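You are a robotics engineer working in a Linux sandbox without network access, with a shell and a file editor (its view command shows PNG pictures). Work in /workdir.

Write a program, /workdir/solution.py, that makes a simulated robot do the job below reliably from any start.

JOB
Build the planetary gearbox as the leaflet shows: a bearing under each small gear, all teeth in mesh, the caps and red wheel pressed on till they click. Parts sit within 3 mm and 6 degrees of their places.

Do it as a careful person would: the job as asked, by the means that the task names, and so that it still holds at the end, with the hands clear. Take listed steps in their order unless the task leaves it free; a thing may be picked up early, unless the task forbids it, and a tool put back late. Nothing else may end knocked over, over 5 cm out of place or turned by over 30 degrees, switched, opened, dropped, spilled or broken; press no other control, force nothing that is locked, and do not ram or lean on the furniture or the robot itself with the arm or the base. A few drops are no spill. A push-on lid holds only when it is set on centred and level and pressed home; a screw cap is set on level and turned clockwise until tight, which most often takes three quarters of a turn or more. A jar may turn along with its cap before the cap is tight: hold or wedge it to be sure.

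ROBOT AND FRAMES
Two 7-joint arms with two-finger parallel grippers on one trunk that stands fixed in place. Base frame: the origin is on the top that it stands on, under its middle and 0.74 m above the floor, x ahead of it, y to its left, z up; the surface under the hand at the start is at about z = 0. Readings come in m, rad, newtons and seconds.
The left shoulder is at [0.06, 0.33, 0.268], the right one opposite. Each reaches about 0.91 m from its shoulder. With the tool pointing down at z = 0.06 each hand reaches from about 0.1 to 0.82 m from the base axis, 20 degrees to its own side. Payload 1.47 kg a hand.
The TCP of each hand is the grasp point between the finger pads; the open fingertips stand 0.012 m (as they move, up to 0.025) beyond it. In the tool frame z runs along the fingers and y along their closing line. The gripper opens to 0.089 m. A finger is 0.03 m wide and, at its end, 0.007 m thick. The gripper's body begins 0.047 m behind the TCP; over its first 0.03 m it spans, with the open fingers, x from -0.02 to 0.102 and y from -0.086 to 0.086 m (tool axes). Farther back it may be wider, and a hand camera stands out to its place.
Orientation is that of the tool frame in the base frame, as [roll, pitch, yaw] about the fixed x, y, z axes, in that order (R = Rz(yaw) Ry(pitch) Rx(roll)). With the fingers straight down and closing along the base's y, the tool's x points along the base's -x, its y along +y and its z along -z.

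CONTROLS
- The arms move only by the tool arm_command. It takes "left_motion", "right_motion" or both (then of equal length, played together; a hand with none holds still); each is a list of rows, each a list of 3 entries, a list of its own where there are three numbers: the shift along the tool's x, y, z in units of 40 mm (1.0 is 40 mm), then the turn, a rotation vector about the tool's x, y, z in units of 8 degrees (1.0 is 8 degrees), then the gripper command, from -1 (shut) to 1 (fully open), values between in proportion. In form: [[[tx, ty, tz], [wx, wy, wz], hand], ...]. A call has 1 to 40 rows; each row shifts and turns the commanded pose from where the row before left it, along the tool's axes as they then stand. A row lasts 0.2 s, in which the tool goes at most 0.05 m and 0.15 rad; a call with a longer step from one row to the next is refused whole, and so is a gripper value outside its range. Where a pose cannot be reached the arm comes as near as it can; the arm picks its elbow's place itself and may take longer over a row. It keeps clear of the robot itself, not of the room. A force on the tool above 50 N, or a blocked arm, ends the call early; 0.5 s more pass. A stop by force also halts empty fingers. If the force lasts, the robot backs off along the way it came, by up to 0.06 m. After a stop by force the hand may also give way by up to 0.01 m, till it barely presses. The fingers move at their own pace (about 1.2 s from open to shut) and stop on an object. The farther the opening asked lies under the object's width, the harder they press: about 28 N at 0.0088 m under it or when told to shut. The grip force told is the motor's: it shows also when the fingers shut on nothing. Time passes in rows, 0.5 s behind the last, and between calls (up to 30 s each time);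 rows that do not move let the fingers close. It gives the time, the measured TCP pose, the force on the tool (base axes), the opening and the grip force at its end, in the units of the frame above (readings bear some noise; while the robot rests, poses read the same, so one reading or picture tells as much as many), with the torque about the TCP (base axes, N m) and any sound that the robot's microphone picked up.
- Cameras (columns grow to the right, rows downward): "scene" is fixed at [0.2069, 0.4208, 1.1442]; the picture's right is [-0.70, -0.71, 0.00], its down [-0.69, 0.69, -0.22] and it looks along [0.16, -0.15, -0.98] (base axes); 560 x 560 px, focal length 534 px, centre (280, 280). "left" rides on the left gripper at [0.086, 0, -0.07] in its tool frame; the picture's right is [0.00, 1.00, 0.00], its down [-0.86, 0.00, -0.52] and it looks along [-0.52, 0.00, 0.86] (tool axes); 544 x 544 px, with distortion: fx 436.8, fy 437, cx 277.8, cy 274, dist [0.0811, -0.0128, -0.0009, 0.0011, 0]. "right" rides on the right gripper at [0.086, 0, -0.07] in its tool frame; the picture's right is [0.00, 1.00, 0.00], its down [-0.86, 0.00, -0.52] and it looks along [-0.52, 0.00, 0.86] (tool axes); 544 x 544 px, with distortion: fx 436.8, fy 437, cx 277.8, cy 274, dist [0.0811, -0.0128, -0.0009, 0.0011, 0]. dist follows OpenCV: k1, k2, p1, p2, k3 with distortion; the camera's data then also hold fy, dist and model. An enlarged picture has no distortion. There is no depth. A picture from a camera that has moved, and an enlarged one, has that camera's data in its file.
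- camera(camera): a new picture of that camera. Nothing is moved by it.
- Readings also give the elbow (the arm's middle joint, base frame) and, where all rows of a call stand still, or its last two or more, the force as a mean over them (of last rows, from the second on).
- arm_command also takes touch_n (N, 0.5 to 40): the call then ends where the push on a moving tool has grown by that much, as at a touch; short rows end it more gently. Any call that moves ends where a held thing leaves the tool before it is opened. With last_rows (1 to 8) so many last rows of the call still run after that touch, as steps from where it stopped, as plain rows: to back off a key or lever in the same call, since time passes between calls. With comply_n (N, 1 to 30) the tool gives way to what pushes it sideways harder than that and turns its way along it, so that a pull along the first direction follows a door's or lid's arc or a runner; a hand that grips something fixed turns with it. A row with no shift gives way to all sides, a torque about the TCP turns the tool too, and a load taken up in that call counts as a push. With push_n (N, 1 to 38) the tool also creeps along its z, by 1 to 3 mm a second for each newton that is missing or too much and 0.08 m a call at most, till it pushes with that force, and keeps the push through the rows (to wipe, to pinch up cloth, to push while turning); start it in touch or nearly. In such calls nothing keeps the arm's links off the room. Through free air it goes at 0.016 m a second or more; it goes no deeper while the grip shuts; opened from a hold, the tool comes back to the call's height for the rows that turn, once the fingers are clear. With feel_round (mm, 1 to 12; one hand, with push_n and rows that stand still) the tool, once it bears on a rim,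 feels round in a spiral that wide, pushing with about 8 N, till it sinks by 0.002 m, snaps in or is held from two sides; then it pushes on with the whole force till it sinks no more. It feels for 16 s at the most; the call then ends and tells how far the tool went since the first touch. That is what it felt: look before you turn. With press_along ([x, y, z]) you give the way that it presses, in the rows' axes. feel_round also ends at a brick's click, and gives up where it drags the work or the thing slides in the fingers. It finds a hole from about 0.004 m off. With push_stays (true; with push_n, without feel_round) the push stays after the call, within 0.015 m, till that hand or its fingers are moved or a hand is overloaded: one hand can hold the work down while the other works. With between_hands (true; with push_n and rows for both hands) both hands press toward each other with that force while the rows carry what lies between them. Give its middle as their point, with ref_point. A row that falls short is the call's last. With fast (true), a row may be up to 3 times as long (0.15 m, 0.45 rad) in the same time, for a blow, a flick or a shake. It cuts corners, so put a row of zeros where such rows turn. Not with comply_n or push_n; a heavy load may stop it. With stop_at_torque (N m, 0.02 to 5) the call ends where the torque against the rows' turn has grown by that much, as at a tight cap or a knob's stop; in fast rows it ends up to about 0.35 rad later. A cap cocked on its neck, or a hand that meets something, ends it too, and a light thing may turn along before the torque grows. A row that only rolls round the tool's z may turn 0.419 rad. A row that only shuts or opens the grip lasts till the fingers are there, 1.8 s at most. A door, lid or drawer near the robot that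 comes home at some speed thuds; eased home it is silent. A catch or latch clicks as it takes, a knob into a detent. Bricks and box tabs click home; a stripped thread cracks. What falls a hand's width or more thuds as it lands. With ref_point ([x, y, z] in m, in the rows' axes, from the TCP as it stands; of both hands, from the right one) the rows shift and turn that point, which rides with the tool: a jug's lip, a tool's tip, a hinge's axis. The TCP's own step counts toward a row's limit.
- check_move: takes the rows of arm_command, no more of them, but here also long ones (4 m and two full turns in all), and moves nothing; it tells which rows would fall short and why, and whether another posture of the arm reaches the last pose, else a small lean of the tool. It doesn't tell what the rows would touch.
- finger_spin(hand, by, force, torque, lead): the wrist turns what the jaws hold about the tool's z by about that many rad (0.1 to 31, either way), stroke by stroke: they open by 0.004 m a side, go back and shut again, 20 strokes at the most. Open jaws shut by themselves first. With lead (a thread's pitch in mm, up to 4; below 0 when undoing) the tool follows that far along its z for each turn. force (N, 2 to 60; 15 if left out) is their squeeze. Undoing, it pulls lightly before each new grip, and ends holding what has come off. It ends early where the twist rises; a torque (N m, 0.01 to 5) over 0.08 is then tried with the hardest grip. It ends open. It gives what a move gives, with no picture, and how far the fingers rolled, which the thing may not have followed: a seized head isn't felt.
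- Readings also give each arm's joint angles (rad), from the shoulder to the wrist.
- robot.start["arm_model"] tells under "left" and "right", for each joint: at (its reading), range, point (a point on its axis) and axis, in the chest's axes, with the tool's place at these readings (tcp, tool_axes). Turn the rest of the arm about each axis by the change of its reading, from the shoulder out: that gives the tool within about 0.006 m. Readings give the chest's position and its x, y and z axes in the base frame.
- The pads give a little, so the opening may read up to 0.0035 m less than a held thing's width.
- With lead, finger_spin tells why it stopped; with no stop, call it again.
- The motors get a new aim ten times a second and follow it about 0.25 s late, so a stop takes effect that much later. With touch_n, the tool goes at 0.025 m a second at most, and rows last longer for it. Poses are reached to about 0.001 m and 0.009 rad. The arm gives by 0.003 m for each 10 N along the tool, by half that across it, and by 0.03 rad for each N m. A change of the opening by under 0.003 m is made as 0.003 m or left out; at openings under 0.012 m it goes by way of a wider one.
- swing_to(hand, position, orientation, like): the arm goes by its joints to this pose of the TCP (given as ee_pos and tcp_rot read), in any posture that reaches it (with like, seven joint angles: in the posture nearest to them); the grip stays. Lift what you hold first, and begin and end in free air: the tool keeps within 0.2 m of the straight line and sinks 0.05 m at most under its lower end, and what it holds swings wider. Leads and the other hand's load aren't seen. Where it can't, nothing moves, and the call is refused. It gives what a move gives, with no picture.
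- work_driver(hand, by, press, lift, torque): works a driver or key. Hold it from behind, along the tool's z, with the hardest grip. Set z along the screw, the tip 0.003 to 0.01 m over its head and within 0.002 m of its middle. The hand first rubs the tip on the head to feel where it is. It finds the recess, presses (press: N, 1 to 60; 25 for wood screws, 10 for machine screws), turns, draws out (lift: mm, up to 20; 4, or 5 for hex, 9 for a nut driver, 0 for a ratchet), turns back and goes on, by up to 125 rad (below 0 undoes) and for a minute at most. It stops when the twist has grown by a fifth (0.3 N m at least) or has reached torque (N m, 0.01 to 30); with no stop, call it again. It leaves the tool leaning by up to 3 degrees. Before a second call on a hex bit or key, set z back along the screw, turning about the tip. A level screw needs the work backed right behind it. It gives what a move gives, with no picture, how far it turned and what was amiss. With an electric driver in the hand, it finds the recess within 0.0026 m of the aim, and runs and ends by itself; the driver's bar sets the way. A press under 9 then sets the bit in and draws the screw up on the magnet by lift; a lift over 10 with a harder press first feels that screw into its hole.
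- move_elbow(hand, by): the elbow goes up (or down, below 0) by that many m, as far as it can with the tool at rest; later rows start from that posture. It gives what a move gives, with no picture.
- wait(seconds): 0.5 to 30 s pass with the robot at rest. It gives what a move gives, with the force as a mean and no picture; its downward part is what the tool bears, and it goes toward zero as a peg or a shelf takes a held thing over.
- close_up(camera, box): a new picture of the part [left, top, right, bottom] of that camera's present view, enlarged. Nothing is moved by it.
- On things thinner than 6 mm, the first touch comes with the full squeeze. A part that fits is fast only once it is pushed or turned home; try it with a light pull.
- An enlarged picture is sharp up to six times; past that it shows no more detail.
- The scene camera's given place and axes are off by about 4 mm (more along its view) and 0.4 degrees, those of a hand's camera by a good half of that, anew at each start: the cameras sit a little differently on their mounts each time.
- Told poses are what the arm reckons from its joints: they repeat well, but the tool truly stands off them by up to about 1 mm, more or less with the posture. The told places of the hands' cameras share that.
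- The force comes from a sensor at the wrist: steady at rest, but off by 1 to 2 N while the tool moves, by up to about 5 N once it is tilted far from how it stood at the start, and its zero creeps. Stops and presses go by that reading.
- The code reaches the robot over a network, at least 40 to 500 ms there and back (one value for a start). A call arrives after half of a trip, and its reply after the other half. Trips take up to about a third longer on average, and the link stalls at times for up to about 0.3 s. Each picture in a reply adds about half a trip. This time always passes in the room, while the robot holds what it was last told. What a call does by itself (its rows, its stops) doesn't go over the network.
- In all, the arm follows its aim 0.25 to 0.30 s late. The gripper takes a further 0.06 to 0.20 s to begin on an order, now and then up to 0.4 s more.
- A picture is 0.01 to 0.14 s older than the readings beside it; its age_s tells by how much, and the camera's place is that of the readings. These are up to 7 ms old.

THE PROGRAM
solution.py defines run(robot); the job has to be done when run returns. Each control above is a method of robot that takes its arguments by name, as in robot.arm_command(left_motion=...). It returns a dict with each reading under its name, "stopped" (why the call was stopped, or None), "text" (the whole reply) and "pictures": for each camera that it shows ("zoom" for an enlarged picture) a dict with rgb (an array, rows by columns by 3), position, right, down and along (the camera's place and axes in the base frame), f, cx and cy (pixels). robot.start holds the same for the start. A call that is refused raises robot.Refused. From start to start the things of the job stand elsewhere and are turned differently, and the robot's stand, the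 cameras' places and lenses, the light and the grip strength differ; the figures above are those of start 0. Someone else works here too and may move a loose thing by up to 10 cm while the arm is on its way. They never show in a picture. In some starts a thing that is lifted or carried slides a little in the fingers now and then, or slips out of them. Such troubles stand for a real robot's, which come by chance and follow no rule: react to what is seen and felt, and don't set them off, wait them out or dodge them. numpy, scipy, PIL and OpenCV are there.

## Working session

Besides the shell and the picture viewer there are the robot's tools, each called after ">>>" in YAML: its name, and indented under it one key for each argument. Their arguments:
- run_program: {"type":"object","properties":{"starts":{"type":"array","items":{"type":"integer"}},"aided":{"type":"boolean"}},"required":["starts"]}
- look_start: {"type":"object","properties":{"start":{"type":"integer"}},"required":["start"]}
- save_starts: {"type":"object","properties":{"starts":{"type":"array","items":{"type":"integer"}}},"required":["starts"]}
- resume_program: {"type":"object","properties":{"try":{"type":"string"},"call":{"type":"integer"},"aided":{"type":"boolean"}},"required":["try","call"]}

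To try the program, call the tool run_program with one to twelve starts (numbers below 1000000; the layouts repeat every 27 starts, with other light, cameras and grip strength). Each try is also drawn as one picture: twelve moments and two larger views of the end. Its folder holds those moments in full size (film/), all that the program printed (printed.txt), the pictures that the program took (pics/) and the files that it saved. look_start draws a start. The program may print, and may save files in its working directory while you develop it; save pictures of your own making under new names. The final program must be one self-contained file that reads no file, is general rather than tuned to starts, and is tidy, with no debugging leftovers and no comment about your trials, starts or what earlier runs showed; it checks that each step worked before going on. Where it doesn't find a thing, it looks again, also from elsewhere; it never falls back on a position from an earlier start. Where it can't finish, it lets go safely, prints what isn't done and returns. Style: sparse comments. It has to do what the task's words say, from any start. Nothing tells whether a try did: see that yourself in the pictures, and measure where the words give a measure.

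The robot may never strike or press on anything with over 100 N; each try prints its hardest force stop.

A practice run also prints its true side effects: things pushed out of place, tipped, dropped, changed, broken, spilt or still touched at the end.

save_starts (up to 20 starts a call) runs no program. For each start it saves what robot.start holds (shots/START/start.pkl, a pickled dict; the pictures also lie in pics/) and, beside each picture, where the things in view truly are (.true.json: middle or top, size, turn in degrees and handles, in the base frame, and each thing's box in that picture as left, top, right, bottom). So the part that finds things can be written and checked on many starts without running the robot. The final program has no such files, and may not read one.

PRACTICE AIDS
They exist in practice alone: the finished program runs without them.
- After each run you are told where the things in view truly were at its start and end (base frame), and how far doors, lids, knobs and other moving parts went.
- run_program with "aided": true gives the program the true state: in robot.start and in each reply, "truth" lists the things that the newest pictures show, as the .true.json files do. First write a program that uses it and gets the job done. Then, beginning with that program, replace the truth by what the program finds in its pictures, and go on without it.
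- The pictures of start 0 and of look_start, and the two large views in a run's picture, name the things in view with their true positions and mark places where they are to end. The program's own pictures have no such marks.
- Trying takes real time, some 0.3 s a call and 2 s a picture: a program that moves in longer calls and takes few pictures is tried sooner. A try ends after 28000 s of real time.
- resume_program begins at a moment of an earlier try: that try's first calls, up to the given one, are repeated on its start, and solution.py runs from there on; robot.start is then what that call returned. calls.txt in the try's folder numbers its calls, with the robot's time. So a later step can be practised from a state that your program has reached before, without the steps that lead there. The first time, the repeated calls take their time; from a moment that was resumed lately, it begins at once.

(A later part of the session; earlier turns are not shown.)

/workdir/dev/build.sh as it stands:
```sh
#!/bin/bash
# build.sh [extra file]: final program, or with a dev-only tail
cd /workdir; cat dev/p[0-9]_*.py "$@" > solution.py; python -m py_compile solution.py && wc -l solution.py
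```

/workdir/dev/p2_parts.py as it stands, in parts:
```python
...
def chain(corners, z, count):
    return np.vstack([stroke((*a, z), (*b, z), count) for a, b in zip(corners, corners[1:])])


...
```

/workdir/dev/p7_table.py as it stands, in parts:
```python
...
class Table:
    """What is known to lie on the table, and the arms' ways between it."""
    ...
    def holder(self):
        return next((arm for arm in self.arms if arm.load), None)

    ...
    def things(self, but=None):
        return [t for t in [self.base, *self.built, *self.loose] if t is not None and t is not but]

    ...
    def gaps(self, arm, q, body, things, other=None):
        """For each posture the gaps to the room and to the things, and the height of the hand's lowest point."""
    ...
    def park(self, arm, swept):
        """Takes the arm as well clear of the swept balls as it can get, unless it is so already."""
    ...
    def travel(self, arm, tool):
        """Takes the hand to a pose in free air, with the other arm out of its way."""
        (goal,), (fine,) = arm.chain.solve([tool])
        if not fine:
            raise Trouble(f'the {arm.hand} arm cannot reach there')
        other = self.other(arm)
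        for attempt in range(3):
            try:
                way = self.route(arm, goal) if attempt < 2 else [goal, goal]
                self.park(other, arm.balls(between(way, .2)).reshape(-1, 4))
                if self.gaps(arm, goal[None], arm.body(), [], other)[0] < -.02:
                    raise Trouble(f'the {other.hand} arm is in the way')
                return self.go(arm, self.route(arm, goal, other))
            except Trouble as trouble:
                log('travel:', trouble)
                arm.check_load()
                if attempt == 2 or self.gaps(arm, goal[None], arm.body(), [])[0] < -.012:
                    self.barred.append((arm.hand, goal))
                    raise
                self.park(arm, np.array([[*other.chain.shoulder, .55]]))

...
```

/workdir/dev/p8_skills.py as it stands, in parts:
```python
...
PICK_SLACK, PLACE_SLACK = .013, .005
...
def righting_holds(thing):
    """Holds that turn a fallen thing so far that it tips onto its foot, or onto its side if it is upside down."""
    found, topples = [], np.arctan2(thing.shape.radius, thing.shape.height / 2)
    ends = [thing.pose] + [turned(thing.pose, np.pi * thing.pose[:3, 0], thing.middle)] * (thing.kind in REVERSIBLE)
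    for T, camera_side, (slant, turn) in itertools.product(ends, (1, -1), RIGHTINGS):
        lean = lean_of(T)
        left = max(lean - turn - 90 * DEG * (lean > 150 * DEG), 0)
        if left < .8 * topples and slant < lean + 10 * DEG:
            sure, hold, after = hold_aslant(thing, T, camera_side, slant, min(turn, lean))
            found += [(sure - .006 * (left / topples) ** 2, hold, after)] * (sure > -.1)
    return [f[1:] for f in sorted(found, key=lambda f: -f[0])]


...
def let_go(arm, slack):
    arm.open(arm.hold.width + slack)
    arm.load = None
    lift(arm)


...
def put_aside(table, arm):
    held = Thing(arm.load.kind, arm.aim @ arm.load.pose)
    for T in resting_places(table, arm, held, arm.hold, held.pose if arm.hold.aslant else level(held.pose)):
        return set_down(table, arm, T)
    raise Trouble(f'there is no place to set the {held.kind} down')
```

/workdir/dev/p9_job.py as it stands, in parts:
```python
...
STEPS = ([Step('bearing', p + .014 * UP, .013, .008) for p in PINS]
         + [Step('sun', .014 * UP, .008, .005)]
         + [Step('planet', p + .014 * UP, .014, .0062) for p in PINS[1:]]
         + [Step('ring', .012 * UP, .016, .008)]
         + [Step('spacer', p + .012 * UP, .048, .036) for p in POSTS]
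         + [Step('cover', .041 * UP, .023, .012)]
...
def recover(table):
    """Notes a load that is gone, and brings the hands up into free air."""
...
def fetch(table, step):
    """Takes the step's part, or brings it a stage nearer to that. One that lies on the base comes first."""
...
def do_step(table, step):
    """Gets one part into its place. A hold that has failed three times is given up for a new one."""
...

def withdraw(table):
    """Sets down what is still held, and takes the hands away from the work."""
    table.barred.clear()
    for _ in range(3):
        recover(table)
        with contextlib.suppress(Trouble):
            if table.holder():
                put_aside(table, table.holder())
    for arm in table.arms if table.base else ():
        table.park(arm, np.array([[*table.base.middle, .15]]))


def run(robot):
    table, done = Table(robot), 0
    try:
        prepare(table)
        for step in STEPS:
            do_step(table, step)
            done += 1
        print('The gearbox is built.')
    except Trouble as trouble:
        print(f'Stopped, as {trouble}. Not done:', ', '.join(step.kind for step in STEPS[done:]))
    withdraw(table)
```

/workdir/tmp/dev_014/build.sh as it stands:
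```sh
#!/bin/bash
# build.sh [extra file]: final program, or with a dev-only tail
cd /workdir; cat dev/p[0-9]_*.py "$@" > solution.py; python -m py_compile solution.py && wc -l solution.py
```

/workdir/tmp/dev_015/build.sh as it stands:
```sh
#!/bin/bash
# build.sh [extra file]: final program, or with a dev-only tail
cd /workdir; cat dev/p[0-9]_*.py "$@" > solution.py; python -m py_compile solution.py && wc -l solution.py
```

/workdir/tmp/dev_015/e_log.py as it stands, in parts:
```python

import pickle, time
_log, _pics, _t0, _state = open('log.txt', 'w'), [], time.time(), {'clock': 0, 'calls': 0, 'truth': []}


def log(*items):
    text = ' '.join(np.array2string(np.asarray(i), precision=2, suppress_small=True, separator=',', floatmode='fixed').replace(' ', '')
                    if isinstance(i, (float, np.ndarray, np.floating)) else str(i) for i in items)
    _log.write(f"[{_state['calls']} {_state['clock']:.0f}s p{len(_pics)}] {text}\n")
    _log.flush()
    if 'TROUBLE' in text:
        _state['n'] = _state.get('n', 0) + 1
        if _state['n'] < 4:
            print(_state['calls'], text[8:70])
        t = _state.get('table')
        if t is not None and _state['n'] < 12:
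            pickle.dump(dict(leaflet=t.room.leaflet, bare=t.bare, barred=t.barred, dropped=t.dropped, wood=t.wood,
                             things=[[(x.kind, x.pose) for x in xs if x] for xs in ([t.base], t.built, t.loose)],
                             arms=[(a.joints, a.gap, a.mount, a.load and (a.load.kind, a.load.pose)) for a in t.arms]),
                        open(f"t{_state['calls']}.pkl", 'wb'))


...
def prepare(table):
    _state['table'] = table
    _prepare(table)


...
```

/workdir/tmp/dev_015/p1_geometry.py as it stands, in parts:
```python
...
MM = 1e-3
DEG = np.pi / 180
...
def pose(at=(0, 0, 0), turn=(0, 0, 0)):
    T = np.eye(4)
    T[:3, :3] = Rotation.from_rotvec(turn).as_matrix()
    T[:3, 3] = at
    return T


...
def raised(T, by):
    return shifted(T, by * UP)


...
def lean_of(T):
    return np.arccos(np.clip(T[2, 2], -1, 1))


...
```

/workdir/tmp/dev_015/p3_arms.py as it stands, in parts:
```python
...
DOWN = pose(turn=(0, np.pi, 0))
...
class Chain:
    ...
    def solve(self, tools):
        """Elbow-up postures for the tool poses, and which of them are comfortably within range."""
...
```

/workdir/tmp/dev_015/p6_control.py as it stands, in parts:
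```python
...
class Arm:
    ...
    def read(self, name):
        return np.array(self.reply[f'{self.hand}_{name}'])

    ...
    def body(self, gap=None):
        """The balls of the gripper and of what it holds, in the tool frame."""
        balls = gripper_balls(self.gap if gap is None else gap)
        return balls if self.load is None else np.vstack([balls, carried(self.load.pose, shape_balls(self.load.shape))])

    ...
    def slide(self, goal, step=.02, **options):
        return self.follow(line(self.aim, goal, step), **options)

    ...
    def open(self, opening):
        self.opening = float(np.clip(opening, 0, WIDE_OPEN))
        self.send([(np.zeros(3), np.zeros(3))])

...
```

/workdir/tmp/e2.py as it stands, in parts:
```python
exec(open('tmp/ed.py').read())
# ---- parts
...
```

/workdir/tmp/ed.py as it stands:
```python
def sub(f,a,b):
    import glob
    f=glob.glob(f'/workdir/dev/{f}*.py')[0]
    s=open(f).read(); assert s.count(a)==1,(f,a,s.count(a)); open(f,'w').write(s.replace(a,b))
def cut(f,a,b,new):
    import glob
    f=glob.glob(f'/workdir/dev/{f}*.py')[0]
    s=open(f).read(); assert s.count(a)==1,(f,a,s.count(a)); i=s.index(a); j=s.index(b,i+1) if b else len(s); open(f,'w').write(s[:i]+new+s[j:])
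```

```bash
cd /workdir; export OMP_NUM_THREADS=1 OPENBLAS_NUM_THREADS=1; cat > tmp/e3.py <<'EOF'
exec(open('tmp/ed.py').read())
sub('p8', """            found += [(sure - .006 * (left / topples) ** 2, hold, after)] * (sure > -.1)
    return [f[1:] for f in sorted(found, key=lambda f: -f[0])]""", """            found.append((sure - .006 * (left / topples) ** 2, hold, after))
    return [(hold, after) for sure, hold, after in sorted(found, key=lambda f: -f[0]) if sure > -.1]""")
EOF
python tmp/e3.py; dev/build.sh dev/e_log.py; grep -n '\] \* (' dev/p*.py | cut -c1-170; (python tmp/t33.py 0 & python tmp/t33.py 1; wait)
```

```text
2142 solution.py
dev/p3_arms.py:109:        foot = lambda point, i: p[:, i] + a[:, i] * ((point - p[:, i]) * a[:, i]).sum(-1, keepdims=True)
dev/p5_finding.py:135:    levels = [0] + [.012, .026, .04, .055] * (dropped and on_base)
dev/p8_skills.py:296:    ends = [thing.pose] + [turned(thing.pose, np.pi * thing.pose[:3, 0], thing.middle)] * (thing.kind in REVERSIBLE)
dev/p8_skills.py:314:    back = -tool[:3, 2] * (1, 1, 0)
dev/p9_job.py:127:            table.dropped, table.lost_at, arm.load = arm.load.kind, arm.tool[:3, 3] * (1, 1, 0), None
015_start79 bearing90: 15>55 lean 20 pad -7,3 drop 0 0s | sun112: NO at [ 0.26 -0.29] 1s | planet90: 15>15 lean 90 pad 7,7 drop 0 0s | planet130: 0>0 lean 130 pad 7,7 drop 0 0s | planet180: 38>56 lean 86 pad 4,7 drop 0 0s | spacer90: 15>55 lean 20 pad 9,4 drop 0 0s | cap90: 45>34 lean 11 pad -11,4 drop 8 0s | cap180: 0>58 lean 122 pad -7,4 drop 0 0s | wheel90: 15>55 lean 20 pad -2,7 drop 0 1s | wheel180: 45>34 lean 101 pad -12,3 drop 0 0s | bearing90: 0>58 lean 32 pad -8,7 drop 0 0s | sun112: 38>56 lean 18 pad -6,7 drop 0 0s | planet90: NO at [ 0.02 -0.05] 1s | planet130: 38>56 lean 36 pad 0,7 drop 0 0s | planet180: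 38>56 lean 86 pad 4,7 drop 0 0s | spacer90: 30>56 lean 4 pad 11,4 drop 0 0s | cap90: 0>58 lean 32 pad -8,6 drop 0 0s | cap180: 0>58 lean 122 pad -8,5 drop 0 0s | wheel90: 15>55 lean 20 pad -2,7 drop 0 0s | wheel180: 30>36 lean 114 pad 12,3 drop 0 0s
015_start72 bearing90: 0>58 lean 32 pad -8,7 drop 0 0s | sun112: 0>0 lean 112 pad 7,7 drop 0 0s | planet90: 15>55 lean 20 pad -5,7 drop 0 0s | planet130: 38>56 lean 36 pad 0,7 drop 0 0s | planet180: 38>56 lean 86 pad 4,7 drop 0 0s | spacer90: 30>56 lean 176 pad 11,4 drop 0 0s | cap90: 0>58 lean 32 pad -8,6 drop 0 0s | cap180: 0>58 lean 122 pad -8,5 drop 0 0s | wheel90: 15>55 lean 20 pad -2,7 drop 0 0s | wheel180: 0>58 lean 122 pad 1,5 drop 0 0s | bearing90: 0>58 lean 148 pad -8,7 drop 0 1s | sun112: 38>56 lean 18 pad -6,7 drop 0 0s | planet90: 30>56 lean 4 pad -8,7 drop 0 0s | planet130: 0>0 lean 130 pad 7,7 drop 0 0s | planet180: 38>56 lean 86 pad 4,7 drop 0 0s | spacer90: 30>56 lean 176 pad 11,4 drop 0 0s | cap90: 0>58 lean 32 pad -8,6 drop 0 0s | cap180: 0>58 lean 122 pad -8,5 drop 0 0s | wheel90: 15>15 lean 90 pad 7,7 drop 0 0s | wheel180: NO at [ 0.07 -0.28] 2s
015_start68 bearing90: 0>58 lean 32 pad -8,7 drop 0 0s | sun112: NO at [0.63 0.1 ] 1s | planet90: 15>55 lean 20 pad -5,7 drop 0 0s | planet130: 45>45 lean 130 pad 7,7 drop 0 0s | planet180: 30>36 lean 114 pad 3,7 drop 0 2s | spacer90: 30>56 lean 176 pad 11,4 drop 0 1s | cap90: 30>30 lean 90 pad -10,4 drop 0 1s | cap180: NO at [0.66 0.12] 3s | wheel90: NO at [0.62 0.13] 1s | wheel180: 0>58 lean 122 pad 1,5 drop 0 0s | bearing90: 0>58 lean 32 pad -8,7 drop 0 0s | sun112: 0>0 lean 112 pad 7,7 drop 0 0s | planet90: 30>36 lean 24 pad -1,7 drop 0 0s | planet130: 0>0 lean 130 pad 7,7 drop 0 0s | planet180: 38>56 lean 86 pad 4,7 drop 0 0s | spacer90: NO at [0.64 0.11] 1s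 | cap90: 0>58 lean 32 pad -8,6 drop 0 0s | cap180: 0>58 lean 122 pad -8,5 drop 0 0s | wheel90: NO at [0.67 0.18] 1s | wheel180: 0>58 lean 122 pad 1,5 drop 0 0s
015_start77 bearing90: NO at [-0.02  0.03] 2s | sun112: 38>56 lean 18 pad -6,7 drop 0 0s | planet90: 38>38 lean 90 pad 7,7 drop 0 0s | planet130: 38>56 lean 36 pad 0,7 drop 0 0s | planet180: 38>56 lean 86 pad 4,7 drop 0 0s | spacer90: 30>56 lean 4 pad 11,4 drop 0 0s | cap90: 45>34 lean 11 pad -11,4 drop 8 0s | cap180: 55>34 lean 91 pad -12,3 drop 7 0s | wheel90: 15>55 lean 20 pad -2,7 drop 0 0s | wheel180: 0>58 lean 122 pad 1,5 drop 0 0s | bearing90: 0>58 lean 32 pad -8,7 drop 0 0s | sun112: 55>34 lean 23 pad 2,7 drop 0 0s | planet90: NO at [-0.07 -0.06] 1s | planet130: 15>15 lean 130 pad 7,7 drop 0 0s | planet180: NO at [ 0.07 -0.26] 2s | spacer90: NO at [ 0.1  -0.27] 1s | cap90: 30>36 lean 24 pad 10,4 drop 7 0s | cap180: NO at [0.1  0.29] 2s | wheel90: 0>0 lean 90 pad 7,7 drop 0 1s | wheel180: 0>58 lean 122 pad 1,5 drop 0 0s
```

```bash
cd /workdir; export OMP_NUM_THREADS=1 OPENBLAS_NUM_THREADS=1; cat > tmp/e4.py <<'EOF'
exec(open('tmp/ed.py').read())
sub('p8', """        left = max(lean - turn - 90 * DEG * (lean > 150 * DEG), 0)
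        if left < .8 * topples and slant < lean + 10 * DEG:
""", """        left = max(lean - turn - 90 * DEG * (lean > 150 * DEG), 0)
        if (turn > topples + 7 * DEG if lean > 150 * DEG else left < .8 * topples) and slant < lean + 10 * DEG:
""")
sub('p9', """        except Trouble as trouble:
            log('TROUBLE', trouble)
            why = trouble
""", """        except Exception as trouble:
            log('TROUBLE', trouble)
            why = trouble
""")
cut('p9', 'def withdraw(', None, '''def withdraw(table):
    """Sets down what is still held, if need be right where it is, and takes the hands away from the work."""
    table.barred.clear()
    for _ in range(3):
        with contextlib.suppress(Exception):
            recover(table)
            if table.holder():
                put_aside(table, table.holder())
    if arm := table.holder():
        arm.slide(raised(arm.aim, -arm.aim[2, 3]), .003, touch_n=4)
        let_go(arm, PICK_SLACK)
    for arm in table.arms if table.base else ():
        table.park(arm, np.array([[*table.base.middle, .15]]))


def run(robot):
    table, done = None, 0
    try:
        table = Table(robot)
        prepare(table)
        for step in STEPS:
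            do_step(table, step)
            done += 1
        print('The gearbox is built.')
    except Exception as trouble:
        log('TROUBLE final', trouble)
        print(f'Stopped, as {trouble}. Not done:', ', '.join(step.kind for step in STEPS[done:]))
    if table:
        with contextlib.suppress(robot.Refused):
            withdraw(table)
''')
s=open('dev/e_log.py').read()
s=s.replace("""    if 'TROUBLE' in text:
""","""    if 'TROUBLE' in text:
        if not isinstance(items[-1], Trouble):
            import traceback
            _log.write('BUG ' + traceback.format_exc())
            print('BUG', text[:80])
""").replace("_state['n'] < 12","_state['n'] < 30").replace("_state['n'] < 4","_state['n'] < _PRINT").replace("import pickle, time\n","import pickle, time\n_PRINT = 3\n")
open('dev/e_log.py','w').write(s)
open('dev/e_right.py','w').write('''

_PRINT = 0
_plan = plan


def plan(table, things, seat):
    return _plan(table, [t for t in things if t.tipped] or things, seat)


def _get(table, step):
    for attempt in range(12):
        log('----', step.kind, attempt)
        try:
            if table.holder():
                put_aside(table, table.holder())
            if fetch(table, step):
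                return attempt
        except Exception as trouble:
            log('TROUBLE', trouble)
            recover(table)


def _run(robot):
    table = Table(robot)
    prepare(table)
    rng = np.random.default_rng(int(abs(table.base.pose[0, 3]) * 1e7))
    out = []
    for kind in rng.permutation(['sun', 'planet', 'cap', 'spacer', 'wheel', 'bearing']):
        step = next(s for s in STEPS if s.kind == kind)
        if _get(table, step) is None:
            out.append(f'{kind}: nofirst')
            continue
        arm = table.holder()
        here = arm.aim
        tilted = raised(arm.aim, -.03) @ pose(turn=(0, rng.uniform(.5, .9) * (lean_of(arm.aim @ DOWN) < .1), 0))
        q, fine = arm.chain.solve([tilted])
        if fine[0] and min(table.gaps(arm, q, arm.body(), table.things())[:2])[0] > .02:
            arm.slide(tilted, .02)
        log('INJECT', kind, arm.aim[:3, 3] / MM)
        arm.open(arm.hold.width + .02)
        arm.slide(here, .02)
        arm.open(0)
        recover(table)
        n = _get(table, step)
        log('RESULT', kind, n)
        out.append(f'{kind}:{n}')
        table.barred.clear()
        if table.holder():
            with contextlib.suppress(Trouble):
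                put_aside(table, table.holder())
    print(' '.join(out))
    withdraw(table)
''')
EOF
python tmp/e4.py; dev/build.sh dev/e_log.py dev/e_right.py; rm -rf runs/00[3-9]_* runs/01[01]_*; rm -f runs/015_start{61,80}/log.txt
```

```text
2207 solution.py
```

>>> run_program:
  starts: [84,85,88,90,91,93,94,95]
  aided: true

```text
start 84: the program ran to its end; ended at 612 s after 352 calls; force stops 0; side effects: none; picture: runs/016_start84/film.png
truly, at the start (base frame, m): gearbox base middle [0.287, 0.134, 0.03], turned -84.0 degrees; ball bearing middle [0.348, 0.417, 0.016], turned -64.0 degrees; ball bearing middle [0.365, 0.381, 0.016], turned -64.0 degrees; ball bearing middle [0.383, 0.345, 0.016], turned -64.0 degrees; ball bearing middle [0.4, 0.309, 0.016], turned -64.0 degrees; sun gear middle [0.245, 0.423, 0.025], turned 23.0 degrees; planet gear middle [0.261, 0.335, 0.013], turned 49.0 degrees; planet gear middle [0.161, 0.243, 0.013], turned -80.0 degrees; planet gear middle [0.208, 0.593, 0.013], turned -44.0 degrees; ring gear middle [0.118, 0.481, 0.008], turned -89.0 degrees; spacer middle [0.41, 0.054, 0.015], turned -61.0 degrees; spacer middle [0.22, -0.289, 0.015], turned -114.0 degrees; spacer middle [0.318, -0.24, 0.015], turned -143.0 degrees; spacer middle [0.254, -0.236, 0.015], turned -53.0 degrees; cover frame middle [0.156, -0.112, 0.01], turned 174.0 degrees; locking cap middle [0.459, -0.088, 0.008], turned 64.0 degrees
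truly, at the end (base frame, m): 
BUG TROUBLE index 0 is out of bounds for axis 0 with size 0
BUG TROUBLE index 0 is out of bounds for axis 0 with size 0
BUG TROUBLE index 0 is out of bounds for axis 0 with size 0
BUG TROUBLE index 0 is out of bounds for axis 0 with size 0
BUG TROUBLE index 0 is out of bounds for axis 0 with size 0
BUG TROUBLE index 0 is out of bounds for axis 0 with size 0
BUG TROUBLE index 0 is out of bounds for axis 0 with size 0
BUG TROUBLE index 0 is out of bounds for axis 0 with size 0
BUG TROUBLE index 0 is out of bounds for axis 0 with size 0
BUG TROUBLE index 0 is out of bounds for axis 0 with size 0
BUG TROUBLE index 0 is out of bounds for axis 0 with size 0
BUG TROUBLE index 0 is out of bounds for axis 0 with size 0
sun:0 cap:0 bearing:0 planet: nofirst wheel:0 spacer:0

start 85: the program ran to its end; ended at 486 s after 250 calls; force stops 0; side effects: none; picture: runs/016_start85/film.png
truly, at the start (base frame, m): gearbox base middle [0.43, 0.191, 0.03], turned -49.0 degrees; ball bearing middle [0.628, 0.328, 0.016], turned -146.0 degrees; ball bearing middle [0.595, 0.305, 0.016], turned -146.0 degrees; ball bearing middle [0.562, 0.283, 0.016], turned -146.0 degrees; ball bearing middle [0.529, 0.26, 0.016], turned -146.0 degrees; sun gear middle [0.697, 0.515, 0.025], turned 25.0 degrees; planet gear middle [0.276, 0.406, 0.013], turned -128.0 degrees; planet gear middle [0.588, 0.503, 0.013], turned -48.0 degrees; planet gear middle [0.65, 0.637, 0.013], turned -153.0 degrees; ring gear middle [0.46, 0.442, 0.008], turned 38.0 degrees; spacer middle [0.284, -0.01, 0.015], turned 97.0 degrees; spacer middle [0.334, 0.031, 0.015], turned -101.0 degrees; spacer middle [0.258, -0.118, 0.015], turned 130.0 degrees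; cover frame middle [0.22, 0.149, 0.014], turned -136.0 degrees; locking cap middle [-0.032, 0.09, 0.008], turned 27.0 degrees; locking cap middle [0.327, 0.099, 0.008], turned -39.0 degrees
truly, at the end (base frame, m): gearbox base middle [0.43, 0.191, 0.03], turned -49.0 degrees; ball bearing middle [0.628, 0.328, 0.016], turned -146.0 degrees; ball bearing middle [0.595, 0.305, 0.016], turned -146.0 degrees; ball bearing middle [0.562, 0.283, 0.016], turned -146.0 degrees; ball bearing middle [0.321, 0.328, 0.004], turned -137.0 degrees; sun gear middle [0.581, 0.403, 0.025], turned 25.0 degrees; planet gear middle [0.276, 0.406, 0.013], turned -128.0 degrees; planet gear middle [0.588, 0.503, 0.013], turned -48.0 degrees; ring gear middle [0.46, 0.442, 0.008], turned 38.0 degrees; spacer middle [0.284, -0.01, 0.015], turned 97.0 degrees; spacer middle [0.116, 0.024, 0.015], turned 178.0 degrees; spacer middle [0.194, -0.029, 0.015], turned -98.0 degrees; spacer middle [0.336, -0.109, 0.008], turned -159.0 degrees; cover frame middle [0.22, 0.149, 0.014], turned -136.0 degrees; locking cap middle [-0.032, 0.09, 0.008], turned 27.0 degrees; locking cap middle [0.327, 0.099, 0.008], turned -39.0 degrees
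BUG TROUBLE index 0 is out of bounds for axis 0 with size 0
BUG TROUBLE index 0 is out of bounds for axis 0 with size 0
BUG TROUBLE index 0 is out of bounds for axis 0 with size 0
BUG TROUBLE index 0 is out of bounds for axis 0 with size 0
BUG TROUBLE index 0 is out of bounds for axis 0 with size 0
BUG TROUBLE index 0 is out of bounds for axis 0 with size 0
BUG TROUBLE index 0 is out of bounds for axis 0 with size 0
BUG TROUBLE index 0 is out of bounds for axis 0 with size 0
BUG TROUBLE index 0 is out of bounds for axis 0 with size 0
BUG TROUBLE index 0 is out of bounds for axis 0 with size 0
BUG TROUBLE index 0 is out of bounds for axis 0 with size 0
BUG TROUBLE index 0 is out of bounds for axis 0 with size 0
wheel:0 bearing:0 cap:0 planet: nofirst spacer:1 sun:0

start 88: the program ran to its end; ended at 402 s after 216 calls; force stops 0; side effects: none; picture: runs/016_start88/film.png
truly, at the start (base frame, m): gearbox base middle [0.347, 0.204, 0.03], turned -120.0 degrees; ball bearing middle [0.578, 0.256, 0.016], turned -134.0 degrees; ball bearing middle [0.55, 0.228, 0.016], turned -134.0 degrees; ball bearing middle [0.522, 0.199, 0.016], turned -134.0 degrees; ball bearing middle [0.494, 0.171, 0.016], turned -134.0 degrees; sun gear middle [0.627, 0.339, 0.025], turned -141.0 degrees; planet gear middle [0.694, 0.417, 0.013], turned 28.0 degrees; planet gear middle [0.556, 0.58, 0.013], turned 165.0 degrees; planet gear middle [0.748, 0.294, 0.013], turned -67.0 degrees; ring gear middle [0.431, 0.402, 0.008], turned 20.0 degrees; spacer middle [-0.025, 0.167, 0.015], turned -17.0 degrees; spacer middle [0.073, 0.066, 0.015], turned -78.0 degrees; spacer middle [0.206, -0.139, 0.015], turned -71.0 degrees; spacer middle [0.349, -0.149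, 0.015], turned -123.0 degrees; cover frame middle [0.24, 0.057, 0.014], turned -135.0 degrees; locking cap middle [0.105, 0.018, 0.008], turned 165.0 degrees
truly, at the end (base frame, m): gearbox base middle [0.347, 0.204, 0.03], turned -120.0 degrees; ball bearing middle [0.578, 0.256, 0.016], turned -135.0 degrees; ball bearing middle [0.549, 0.228, 0.016], turned -135.0 degrees; ball bearing middle [0.521, 0.199, 0.016], turned -135.0 degrees; ball bearing middle [0.285, 0.37, 0.004], turned -133.0 degrees; sun gear middle [0.553, 0.365, 0.025], turned -141.0 degrees; planet gear middle [0.694, 0.417, 0.013], turned 28.0 degrees; planet gear middle [0.556, 0.58, 0.013], turned 165.0 degrees; planet gear middle [0.748, 0.294, 0.013], turned -67.0 degrees; ring gear middle [0.431, 0.402, 0.008], turned 20.0 degrees; spacer middle [-0.025, 0.167, 0.015], turned -17.0 degrees; spacer middle [0.073, 0.066, 0.015], turned -78.0 degrees; spacer middle [0.155, -0.06, 0.015], turned -64.0 degrees; spacer middle [0.349, -0.149, 0.015], turned -123.0 degrees; cover frame middle [0.24, 0.057, 0.014], turned -135.0 degrees; locking cap middle [0.105, 0.018, 0.008], turned 165.0 degrees
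BUG TROUBLE index 0 is out of bounds for axis 0 with size 0
BUG TROUBLE index 0 is out of bounds for axis 0 with size 0
BUG TROUBLE index 0 is out of bounds for axis 0 with size 0
BUG TROUBLE index 0 is out of bounds for axis 0 with size 0
BUG TROUBLE index 0 is out of bounds for axis 0 with size 0
BUG TROUBLE index 0 is out of bounds for axis 0 with size 0
BUG TROUBLE index 0 is out of bounds for axis 0 with size 0
BUG TROUBLE index 0 is out of bounds for axis 0 with size 0
BUG TROUBLE index 0 is out of bounds for axis 0 with size 0
BUG TROUBLE index 0 is out of bounds for axis 0 with size 0
BUG TROUBLE index 0 is out of bounds for axis 0 with size 0
BUG TROUBLE index 0 is out of bounds for axis 0 with size 0
wheel:0 bearing:0 cap:0 sun:0 planet: nofirst spacer:0

start 90: the program ran to its end; ended at 540 s after 272 calls; force stops 0; side effects: none; picture: runs/016_start90/film.png
truly, at the start (base frame, m): gearbox base middle [0.319, -0.111, 0.03], turned -45.0 degrees; ball bearing middle [0.276, 0.141, 0.016], turned -46.0 degrees; ball bearing middle [0.304, 0.112, 0.016], turned -46.0 degrees; ball bearing middle [0.332, 0.083, 0.016], turned -46.0 degrees; ball bearing middle [0.36, 0.055, 0.016], turned -46.0 degrees; sun gear middle [-0.022, -0.099, 0.025], turned -98.0 degrees; planet gear middle [0.147, 0.249, 0.013], turned -72.0 degrees; planet gear middle [0.122, 0.162, 0.013], turned 102.0 degrees; ring gear middle [0.185, -0.004, 0.008], turned -35.0 degrees; spacer middle [0.607, -0.218, 0.015], turned 25.0 degrees; spacer middle [0.733, -0.253, 0.015], turned 152.0 degrees; spacer middle [0.566, -0.172, 0.015], turned 13.0 degrees; spacer middle [0.629, -0.311, 0.015], turned 113.0 degrees; cover frame middle [0.442, -0.283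, 0.014], turned -47.0 degrees; locking cap middle [0.532, -0.359, 0.008], turned 20.0 degrees; locking cap middle [0.675, -0.283, 0.008], turned 16.0 degrees
truly, at the end (base frame, m): gearbox base middle [0.319, -0.111, 0.03], turned -45.0 degrees; ball bearing middle [0.491, -0.107, 0.011], turned -143.0 degrees; ball bearing middle [0.304, 0.112, 0.016], turned -46.0 degrees; ball bearing middle [0.332, 0.083, 0.016], turned -46.0 degrees; ball bearing middle [0.36, 0.055, 0.016], turned -46.0 degrees; sun gear middle [0.082, -0.108, 0.025], turned -11.0 degrees; planet gear middle [0.147, 0.249, 0.013], turned -72.0 degrees; planet gear middle [0.122, 0.162, 0.013], turned 102.0 degrees; ring gear middle [0.185, -0.004, 0.008], turned -35.0 degrees; drive wheel middle [0.198, 0.133, 0.009], turned 100.0 degrees; bearing holder middle [0.318, 0.098, 0.009], turned -46.0 degrees
BUG TROUBLE index 0 is out of bounds for axis 0 with size 0
BUG TROUBLE index 0 is out of bounds for axis 0 with size 0
BUG TROUBLE index 0 is out of bounds for axis 0 with size 0
BUG TROUBLE index 0 is out of bounds for axis 0 with size 0
BUG TROUBLE index 0 is out of bounds for axis 0 with size 0
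BUG TROUBLE index 0 is out of bounds for axis 0 with size 0
BUG TROUBLE index 0 is out of bounds for axis 0 with size 0
BUG TROUBLE index 0 is out of bounds for axis 0 with size 0
BUG TROUBLE index 0 is out of bounds for axis 0 with size 0
BUG TROUBLE index 0 is out of bounds for axis 0 with size 0
BUG TROUBLE index 0 is out of bounds for axis 0 with size 0
BUG TROUBLE index 0 is out of bounds for axis 0 with size 0
wheel:1 bearing:0 cap:1 spacer:0 sun:0 planet: nofirst

start 91: the program ran to its end; ended at 495 s after 257 calls; force stops 0; side effects: none; picture: runs/016_start91/film.png
truly, at the start (base frame, m): gearbox base middle [0.239, 0.15, 0.03], turned -87.0 degrees; ball bearing middle [0.432, 0.367, 0.016], turned -99.0 degrees; ball bearing middle [0.425, 0.328, 0.016], turned -99.0 degrees; ball bearing middle [0.419, 0.288, 0.016], turned -99.0 degrees; ball bearing middle [0.413, 0.249, 0.016], turned -99.0 degrees; sun gear middle [0.416, 0.623, 0.025], turned -95.0 degrees; planet gear middle [0.107, 0.419, 0.013], turned -101.0 degrees; planet gear middle [0.461, 0.484, 0.013], turned -30.0 degrees; planet gear middle [0.093, 0.551, 0.013], turned 50.0 degrees; ring gear middle [0.276, 0.363, 0.008], turned 164.0 degrees; spacer middle [0.438, 0.115, 0.015], turned -143.0 degrees; spacer middle [0.225, -0.083, 0.015], turned -76.0 degrees; spacer middle [0.332, -0.269, 0.015], turned -40.0 degrees; spacer middle [0.201, -0.285, 0.015], turned -75.0 degrees; cover frame middle [0.358, -0.054, 0.014], turned -103.0 degrees; locking cap middle [0.532, -0.228, 0.008], turned -26.0 degrees
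truly, at the end (base frame, m): gearbox base middle [0.239, 0.15, 0.03], turned -87.0 degrees; ball bearing middle [0.432, 0.367, 0.016], turned -99.0 degrees; ball bearing middle [0.426, 0.328, 0.016], turned -99.0 degrees; ball bearing middle [0.419, 0.288, 0.016], turned -99.0 degrees; ball bearing middle [-0.042, 0.118, 0.004], turned 78.0 degrees; sun gear middle [0.383, 0.449, 0.025], turned -109.0 degrees; planet gear middle [0.107, 0.419, 0.013], turned -101.0 degrees; planet gear middle [0.461, 0.484, 0.013], turned -30.0 degrees; planet gear middle [0.093, 0.551, 0.013], turned 50.0 degrees; ring gear middle [0.276, 0.363, 0.008], turned 164.0 degrees; spacer middle [0.438, 0.115, 0.015], turned -143.0 degrees; spacer middle [0.193, -0.168, 0.015], turned -76.0 degrees; spacer middle [0.139, -0.017, 0.015], turned -140.0 degrees; spacer middle [0.201, -0.285, 0.015], turned -75.0 degrees; cover frame middle [0.358, -0.054, 0.014], turned -103.0 degrees; locking cap middle [0.49, -0.097, 0.008], turned -47.0 degrees
BUG TROUBLE index 0 is out of bounds for axis 0 with size 0
BUG TROUBLE index 0 is out of bounds for axis 0 with size 0
BUG TROUBLE index 0 is out of bounds for axis 0 with size 0
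BUG TROUBLE index 0 is out of bounds for axis 0 with size 0
BUG TROUBLE index 0 is out of bounds for axis 0 with size 0
BUG TROUBLE index 0 is out of bounds for axis 0 with size 0
BUG TROUBLE index 0 is out of bounds for axis 0 with size 0
BUG TROUBLE index 0 is out of bounds for axis 0 with size 0
BUG TROUBLE index 0 is out of bounds for axis 0 with size 0
BUG TROUBLE index 0 is out of bounds for axis 0 with size 0
BUG TROUBLE index 0 is out of bounds for axis 0 with size 0
BUG TROUBLE index 0 is out of bounds for axis 0 with size 0
spacer:1 sun:0 planet: nofirst wheel:0 bearing:0 cap:0

start 93: the program ran to its end; ended at 700 s after 351 calls; force stops 0; side effects: none; picture: runs/016_start93/film.png
truly, at the start (base frame, m): gearbox base middle [0.322, 0.178, 0.03], turned -135.0 degrees; ball bearing middle [0.536, 0.198, 0.016], turned -143.0 degrees; ball bearing middle [0.504, 0.175, 0.016], turned -143.0 degrees; ball bearing middle [0.472, 0.151, 0.016], turned -143.0 degrees; ball bearing middle [0.44, 0.127, 0.016], turned -143.0 degrees; sun gear middle [0.577, 0.416, 0.025], turned 88.0 degrees; planet gear middle [0.486, 0.522, 0.013], turned 162.0 degrees; planet gear middle [0.24, 0.301, 0.013], turned -1.0 degrees; planet gear middle [0.557, 0.286, 0.013], turned -45.0 degrees; ring gear middle [0.413, 0.373, 0.008], turned -163.0 degrees; spacer middle [0.12, 0.211, 0.015], turned 27.0 degrees; spacer middle [0.359, 0.016, 0.015], turned -13.0 degrees; spacer middle [0.117, -0.062, 0.015], turned -71.0 degrees; spacer middle [-0.059, 0.094, 0.015], turned 31.0 degrees; cover frame middle [0.145, 0.093, 0.013], turned 49.0 degrees; locking cap middle [0.191, -0.153, 0.008], turned -53.0 degrees
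truly, at the end (base frame, m): gearbox base middle [0.322, 0.178, 0.03], turned -135.0 degrees; ball bearing middle [0.536, 0.198, 0.016], turned -143.0 degrees; ball bearing middle [0.273, 0.408, 0.004], turned -149.0 degrees; sun gear middle [0.623, 0.346, 0.025], turned 78.0 degrees; planet gear middle [0.486, 0.522, 0.013], turned 162.0 degrees; planet gear middle [0.24, 0.301, 0.013], turned -1.0 degrees; planet gear middle [0.557, 0.286, 0.013], turned -45.0 degrees; ring gear middle [0.413, 0.373, 0.008], turned -163.0 degrees; spacer middle [0.12, 0.211, 0.015], turned 27.0 degrees; spacer middle [0.318, -0.187, 0.007], turned 48.0 degrees; spacer middle [0.117, -0.062, 0.015], turned -71.0 degrees; spacer middle [-0.059, 0.094, 0.015], turned 31.0 degrees; cover frame middle [0.145, 0.093, 0.013], turned 49.0 degrees; locking cap middle [0.268, -0.075, 0.01], turned -162.0 degrees; locking cap middle [0.081, -0.089, 0.008], turned -22.0 degrees; locking cap middle [0.27, 0.008, 0.008], turned 60.0 degrees
BUG TROUBLE index 0 is out of bounds for axis 0 with size 0
BUG TROUBLE index 0 is out of bounds for axis 0 with size 0
BUG TROUBLE index 0 is out of bounds for axis 0 with size 0
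BUG TROUBLE index 0 is out of bounds for axis 0 with size 0
BUG TROUBLE index 0 is out of bounds for axis 0 with size 0
BUG TROUBLE index 0 is out of bounds for axis 0 with size 0
BUG TROUBLE index 0 is out of bounds for axis 0 with size 0
BUG TROUBLE index 0 is out of bounds for axis 0 with size 0
BUG TROUBLE index 0 is out of bounds for axis 0 with size 0
BUG TROUBLE index 0 is out of bounds for axis 0 with size 0
BUG TROUBLE index 0 is out of bounds for axis 0 with size 0
BUG TROUBLE index 0 is out of bounds for axis 0 with size 0
bearing:0 sun:0 spacer:3 cap:None planet: nofirst wheel:0

start 94: the program ran to its end; ended at 400 s after 215 calls; force stops 0; side effects: none; picture: runs/016_start94/film.png
truly, at the start (base frame, m): gearbox base middle [0.325, -0.104, 0.03], turned -149.0 degrees; ball bearing middle [0.217, 0.13, 0.016], turned -51.0 degrees; ball bearing middle [0.242, 0.099, 0.016], turned -51.0 degrees; ball bearing middle [0.267, 0.068, 0.016], turned -51.0 degrees; ball bearing middle [0.292, 0.037, 0.016], turned -51.0 degrees; sun gear middle [0.068, -0.073, 0.025], turned -31.0 degrees; planet gear middle [0.048, 0.155, 0.013], turned 84.0 degrees; planet gear middle [0.174, 0.193, 0.013], turned 2.0 degrees; planet gear middle [0.179, -0.171, 0.013], turned 148.0 degrees; ring gear middle [0.169, -0.006, 0.008], turned -41.0 degrees; spacer middle [0.387, -0.417, 0.015], turned 64.0 degrees; spacer middle [0.429, -0.029, 0.015], turned 90.0 degrees; spacer middle [0.663, -0.344, 0.015], turned -161.0 degrees; spacer middle [0.351, -0.441, 0.015], turned 155.0 degrees; cover frame middle [0.472, -0.259, 0.014], turned -63.0 degrees; locking cap middle [0.291, -0.441, 0.008], turned -158.0 degrees
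truly, at the end (base frame, m): gearbox base middle [0.325, -0.104, 0.03], turned -149.0 degrees; ball bearing middle [0.217, 0.13, 0.016], turned -51.0 degrees; ball bearing middle [0.242, 0.099, 0.016], turned -51.0 degrees; ball bearing middle [0.267, 0.068, 0.016], turned -51.0 degrees; ball bearing middle [0.364, 0.074, 0.004], turned -91.0 degrees; sun gear middle [0.083, -0.156, 0.025], turned 10.0 degrees; planet gear middle [0.048, 0.155, 0.013], turned 84.0 degrees; planet gear middle [0.174, 0.193, 0.013], turned 2.0 degrees; planet gear middle [0.179, -0.171, 0.013], turned 148.0 degrees; ring gear middle [0.169, -0.006, 0.008], turned -41.0 degrees; spacer middle [0.387, -0.417, 0.015], turned 64.0 degrees; spacer middle [0.429, -0.029, 0.015], turned 90.0 degrees; spacer middle [0.663, -0.344, 0.015], turned -161.0 degrees; spacer middle [0.297, -0.374, 0.015], turned 142.0 degrees; cover frame middle [0.472, -0.259, 0.014], turned -63.0 degrees; locking cap middle [0.256, -0.496, 0.008], turned -161.0 degrees
BUG TROUBLE index 0 is out of bounds for axis 0 with size 0
BUG TROUBLE index 0 is out of bounds for axis 0 with size 0
BUG TROUBLE index 0 is out of bounds for axis 0 with size 0
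BUG TROUBLE index 0 is out of bounds for axis 0 with size 0
BUG TROUBLE index 0 is out of bounds for axis 0 with size 0
BUG TROUBLE index 0 is out of bounds for axis 0 with size 0
BUG TROUBLE index 0 is out of bounds for axis 0 with size 0
BUG TROUBLE index 0 is out of bounds for axis 0 with size 0
BUG TROUBLE index 0 is out of bounds for axis 0 with size 0
BUG TROUBLE index 0 is out of bounds for axis 0 with size 0
BUG TROUBLE index 0 is out of bounds for axis 0 with size 0
BUG TROUBLE index 0 is out of bounds for axis 0 with size 0
cap:0 spacer:0 planet: nofirst sun:0 bearing:0 wheel:0

start 95: the program ran to its end; ended at 2378 s after 1180 calls; force stops 0; side effects: none; picture: runs/016_start95/film.png
truly, at the start (base frame, m): gearbox base middle [0.371, 0.177, 0.03], turned -139.0 degrees; ball bearing middle [0.641, 0.337, 0.016], turned -147.0 degrees; ball bearing middle [0.608, 0.315, 0.016], turned -147.0 degrees; ball bearing middle [0.574, 0.293, 0.016], turned -147.0 degrees; ball bearing middle [0.541, 0.271, 0.016], turned -147.0 degrees; sun gear middle [0.518, 0.138, 0.025], turned 26.0 degrees; planet gear middle [0.554, 0.386, 0.013], turned 7.0 degrees; planet gear middle [0.232, 0.316, 0.013], turned -171.0 degrees; planet gear middle [0.678, 0.513, 0.013], turned 74.0 degrees; ring gear middle [0.452, 0.486, 0.008], turned 89.0 degrees; spacer middle [0.202, 0.266, 0.015], turned 77.0 degrees; spacer middle [0.24, -0.122, 0.015], turned -42.0 degrees; spacer middle [0.181, -0.192, 0.015], turned -92.0 degrees; spacer middle [0.336, -0.115, 0.015], turned 117.0 degrees; cover frame middle [0.238, 0.044, 0.014], turned -144.0 degrees; locking cap middle [0.187, -0.071, 0.008], turned -38.0 degrees
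truly, at the end (base frame, m): gearbox base middle [0.371, 0.177, 0.03], turned -139.0 degrees; ball bearing middle [0.641, 0.337, 0.016], turned -147.0 degrees; ball bearing middle [0.608, 0.315, 0.016], turned -147.0 degrees; ball bearing middle [0.574, 0.293, 0.016], turned -147.0 degrees; ball bearing middle [0.466, 0.338, 0.004], turned -142.0 degrees; sun gear middle [0.51, 0.011, 0.014], turned -140.0 degrees; planet gear middle [0.554, 0.386, 0.013], turned 7.0 degrees; planet gear middle [0.232, 0.316, 0.013], turned -171.0 degrees; planet gear middle [0.678, 0.513, 0.013], turned 74.0 degrees; ring gear middle [0.452, 0.486, 0.008], turned 89.0 degrees; spacer middle [0.202, 0.266, 0.015], turned 77.0 degrees; spacer middle [0.462, -0.014, 0.015], turned 42.0 degrees; spacer middle [0.181, -0.192, 0.015], turned -92.0 degrees; spacer middle [0.371, -0.026, 0.015], turned 113.0 degrees; cover frame middle [0.238, 0.044, 0.014], turned -144.0 degrees; locking cap middle [0.187, -0.071, 0.008], turned -38.0 degrees
BUG TROUBLE index 0 is out of bounds for axis 0 with size 0
BUG TROUBLE index 0 is out of bounds for axis 0 with size 0
BUG TROUBLE index 0 is out of bounds for axis 0 with size 0
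BUG TROUBLE index 0 is out of bounds for axis 0 with size 0
BUG TROUBLE index 0 is out of bounds for axis 0 with size 0
BUG TROUBLE index 0 is out of bounds for axis 0 with size 0
BUG TROUBLE index 0 is out of bounds for axis 0 with size 0
BUG TROUBLE index 0 is out of bounds for axis 0 with size 0
BUG TROUBLE index 0 is out of bounds for axis 0 with size 0
BUG TROUBLE index 0 is out of bounds for axis 0 with size 0
BUG TROUBLE index 0 is out of bounds for axis 0 with size 0
BUG TROUBLE index 0 is out of bounds for axis 0 with size 0
sun:None wheel:0 planet: nofirst bearing:0 spacer:3 cap:0
```

```bash
cd /workdir; show(){ awk -v k="$2" '$0~"INJECT "k{p=1} p{print} $0~"RESULT "k{exit}' runs/016_start$1/log.txt | grep -v -e '---- ' -e LOST -e 'in hand' | head -n $3 | cut -d' ' -f1,3- | cut -c1-120; }; for a in "90 cap 10" "90 wheel 10" "93 spacer 20" "93 cap 16" "95 sun 16"; do echo == $a; show $a; done
```

```text
== 90 cap 10
[171 p43] INJECT cap [562.22,-223.84,120.00]
[179 p46] measured cap [590.22,-185.23,8.59] axis -112.85 lean 90.27 n 23 q 0.68
[179 p46] TROUBLE there is no way to bring the cap to its place
[187 p50] measured cap [409.51,-483.57,8.07] axis 22.37 lean 0.06 n 1 q 0.96
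[187 p50] plan right [409.51,-483.57,8.07] False pitch 0.06 lean 0.06
[191 p52] measured cap [409.50,-484.12,7.54] axis -6.67 lean 0.14 n 1 q 0.96
[194 p52] closed 17.50 [-0.65,0.03,-0.04] [0.00,0.00,0.40]
[195 p52] RESULT cap 1
== 90 wheel 10
[74 p23] INJECT wheel [480.48,-84.01,90.00]
[85 p26] measured wheel [479.25,-214.31,15.56] axis 42.77 lean 26.48 n 2 q 0.92
[85 p26] plan left [479.23,-214.25,15.41] True pitch 38.00 lean 26.48
[91 p28] measured wheel [478.08,-214.13,15.86] axis 42.89 lean 26.36 n 1 q 0.96
[94 p28] closed 33.50 [-0.06,-0.56,0.34] [-0.20,0.60,-0.80]
[102 p29] set down 0.08 drop 0.00 lean 25.85
[111 p31] measured wheel [267.48,-291.28,8.98] axis 46.98 lean 0.06 n 1 q 0.99
[111 p31] plan left [267.48,-291.28,8.98] False pitch 0.06 lean 0.06
[118 p33] measured wheel [267.36,-291.49,9.02] axis -120.94 lean 0.06 n 1 q 1.00
[121 p33] closed 33.50 [-0.15,0.21,0.36] [-0.40,-0.30,0.20]
== 93 spacer 20
[112 p33] INJECT spacer [359.19,15.86,120.00]
[121 p36] measured spacer [346.09,36.95,7.35] axis 86.68 lean 89.89 n 22 q 0.84
[121 p36] plan left [346.11,37.24,8.01] True pitch 38.00 lean 89.89
[125 p38] measured spacer [345.91,36.40,7.79] axis 86.59 lean 90.13 n 1 q 0.82
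[127 p38] TROUBLE the fingers met something above the spacer
[128 p38] plan left [345.92,36.72,8.01] True pitch 0.00 lean 90.13
[132 p40] measured spacer [346.19,36.78,7.61] axis 86.64 lean 90.36 n 1 q 0.81
[135 p40] closed 14.90 [0.05,0.24,0.12] [0.00,0.60,0.00]
[141 p41] set down -0.48 drop -0.00 lean 90.15
[147 p43] measured spacer [253.55,-88.53,7.53] axis -63.03 lean 89.96 n 18 q 0.86
[147 p43] plan left [253.50,-88.71,7.99] True pitch 30.00 lean 89.96
[152 p45] measured spacer [253.21,-88.14,7.54] axis -62.98 lean 90.10 n 1 q 0.86
[155 p45] closed 14.90 [0.10,0.06,-0.33] [0.50,0.70,0.20]
[156 p45] REFUSED left [1.11,0.68,0.02,1.39,0.00,1.61,0.04] [1.01,0.36,0.00,2.11,1.17,1.35,-2.70] [0.69,0.14,0.01,1.59,-
[162 p46] set down -0.07 drop 1.60 lean 3.59
[169 p48] measured spacer [132.07,-121.50,14.77] axis 92.27 lean 0.09 n 1 q 0.94
[169 p48] plan left [132.07,-121.50,14.77] False pitch 0.09 lean 0.09
[174 p50] measured spacer [131.95,-121.43,14.90] axis 87.92 lean 0.10 n 1 q 0.92
[177 p50] closed 14.90 [0.25,-0.31,0.51] [0.10,0.80,0.00]
[178 p50] RESULT spacer 3
== 93 cap 16
[194 p53] INJECT cap [191.74,-152.72,120.00]
[203 p56] measured cap [120.91,-99.29,8.16] axis -32.26 lean 178.48 n 21 q 0.90
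[203 p56] plan left [120.74,-99.18,7.69] True pitch 0.00 lean 178.48
[208 p58] measured cap [120.56,-98.65,7.10] axis 56.35 lean 178.33 n 1 q 0.80
[211 p58] closed 18.00 [0.46,0.12,0.11] [0.80,0.70,1.00]
[212 p58] TROUBLE there is no room for the cap
[217 p59] set down -0.18 drop 0.00 lean 178.24
[223 p61] measured cap [263.57,-59.90,8.64] axis -17.52 lean 178.86 n 23 q 0.79
[223 p61] plan left [263.98,-60.02,7.65] True pitch 0.00 lean 178.86
[227 p63] measured cap [263.30,-59.90,8.04] axis -75.01 lean 178.67 n 2 q 0.83
[230 p63] closed 18.00 [0.57,-0.25,-0.51] [0.40,0.60,0.40]
[231 p63] TROUBLE there is no room for the cap
[235 p64] set down 0.05 drop -0.00 lean 179.45
[241 p66] measured cap [189.82,-98.21,8.57] axis -105.84 lean 178.82 n 23 q 0.78
[241 p66] plan left [189.72,-98.58,7.65] True pitch 0.00 lean 178.82
[245 p68] measured cap [190.34,-96.94,6.73] axis 51.48 lean 177.88 n 1 q 0.79
== 95 sun 16
[48 p19] INJECT sun [518.22,138.49,120.00]
[197 p65] TROUBLE no sun is to be seen
[269 p88] REFUSED left [1.36,-0.11,0.05,1.66,0.06,1.24,-0.17] [1.57,-0.16,0.00,2.05,0.00,0.90,-0.00] [-0.02,-0.72,0.01,2
[270 p88] REFUSED left [1.37,-0.14,0.11,1.86,0.05,1.06,-0.10] [1.57,-0.16,0.00,2.05,0.00,0.90,-0.00] [-0.02,-0.72,0.01,2
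[270 p88] REFUSED left [1.37,-0.14,0.11,1.86,0.05,1.06,-0.10] [1.47,-0.15,0.05,1.96,0.02,0.98,-0.05] [-0.02,-0.72,0.01,2
[271 p88] REFUSED left [1.38,-0.14,0.12,1.91,0.04,1.02,-0.08] [1.47,-0.15,0.05,1.96,0.02,0.98,-0.05] [-0.02,-0.72,0.01,2
[272 p88] REFUSED left [1.38,-0.14,0.13,1.93,0.04,1.00,-0.07] [1.47,-0.15,0.05,1.96,0.02,0.98,-0.05] [-0.02,-0.72,0.01,2
[272 p88] travel: the left arm would meet the robot
[280 p88] REFUSED left [1.57,-0.15,0.05,1.90,-0.03,1.28,-0.14] [1.57,-0.16,0.00,2.05,0.00,0.90,-0.00] [-0.02,-0.72,0.01,
[281 p88] REFUSED left [1.54,-0.15,0.05,1.97,-0.01,1.09,-0.07] [1.57,-0.16,0.00,2.05,0.00,0.90,-0.00] [-0.02,-0.72,0.01,
[282 p88] REFUSED left [1.53,-0.16,0.05,2.02,-0.00,0.99,-0.04] [1.57,-0.16,0.00,2.05,0.00,0.90,-0.00] [-0.02,-0.72,0.01,
[282 p88] travel: the left arm would meet the robot
[302 p94] TROUBLE no sun is to be seen
[382 p119] TROUBLE no sun is to be seen
[459 p143] REFUSED left [1.24,-0.34,0.05,2.10,0.02,1.38,2.58] [1.57,-0.16,0.00,2.05,0.00,0.90,-0.00] [-0.02,-0.85,0.01,2
[460 p143] REFUSED left [1.41,-0.25,0.03,2.08,0.01,1.14,1.29] [1.57,-0.16,0.00,2.05,0.00,0.90,-0.00] [-0.02,-0.85,0.01,2
```

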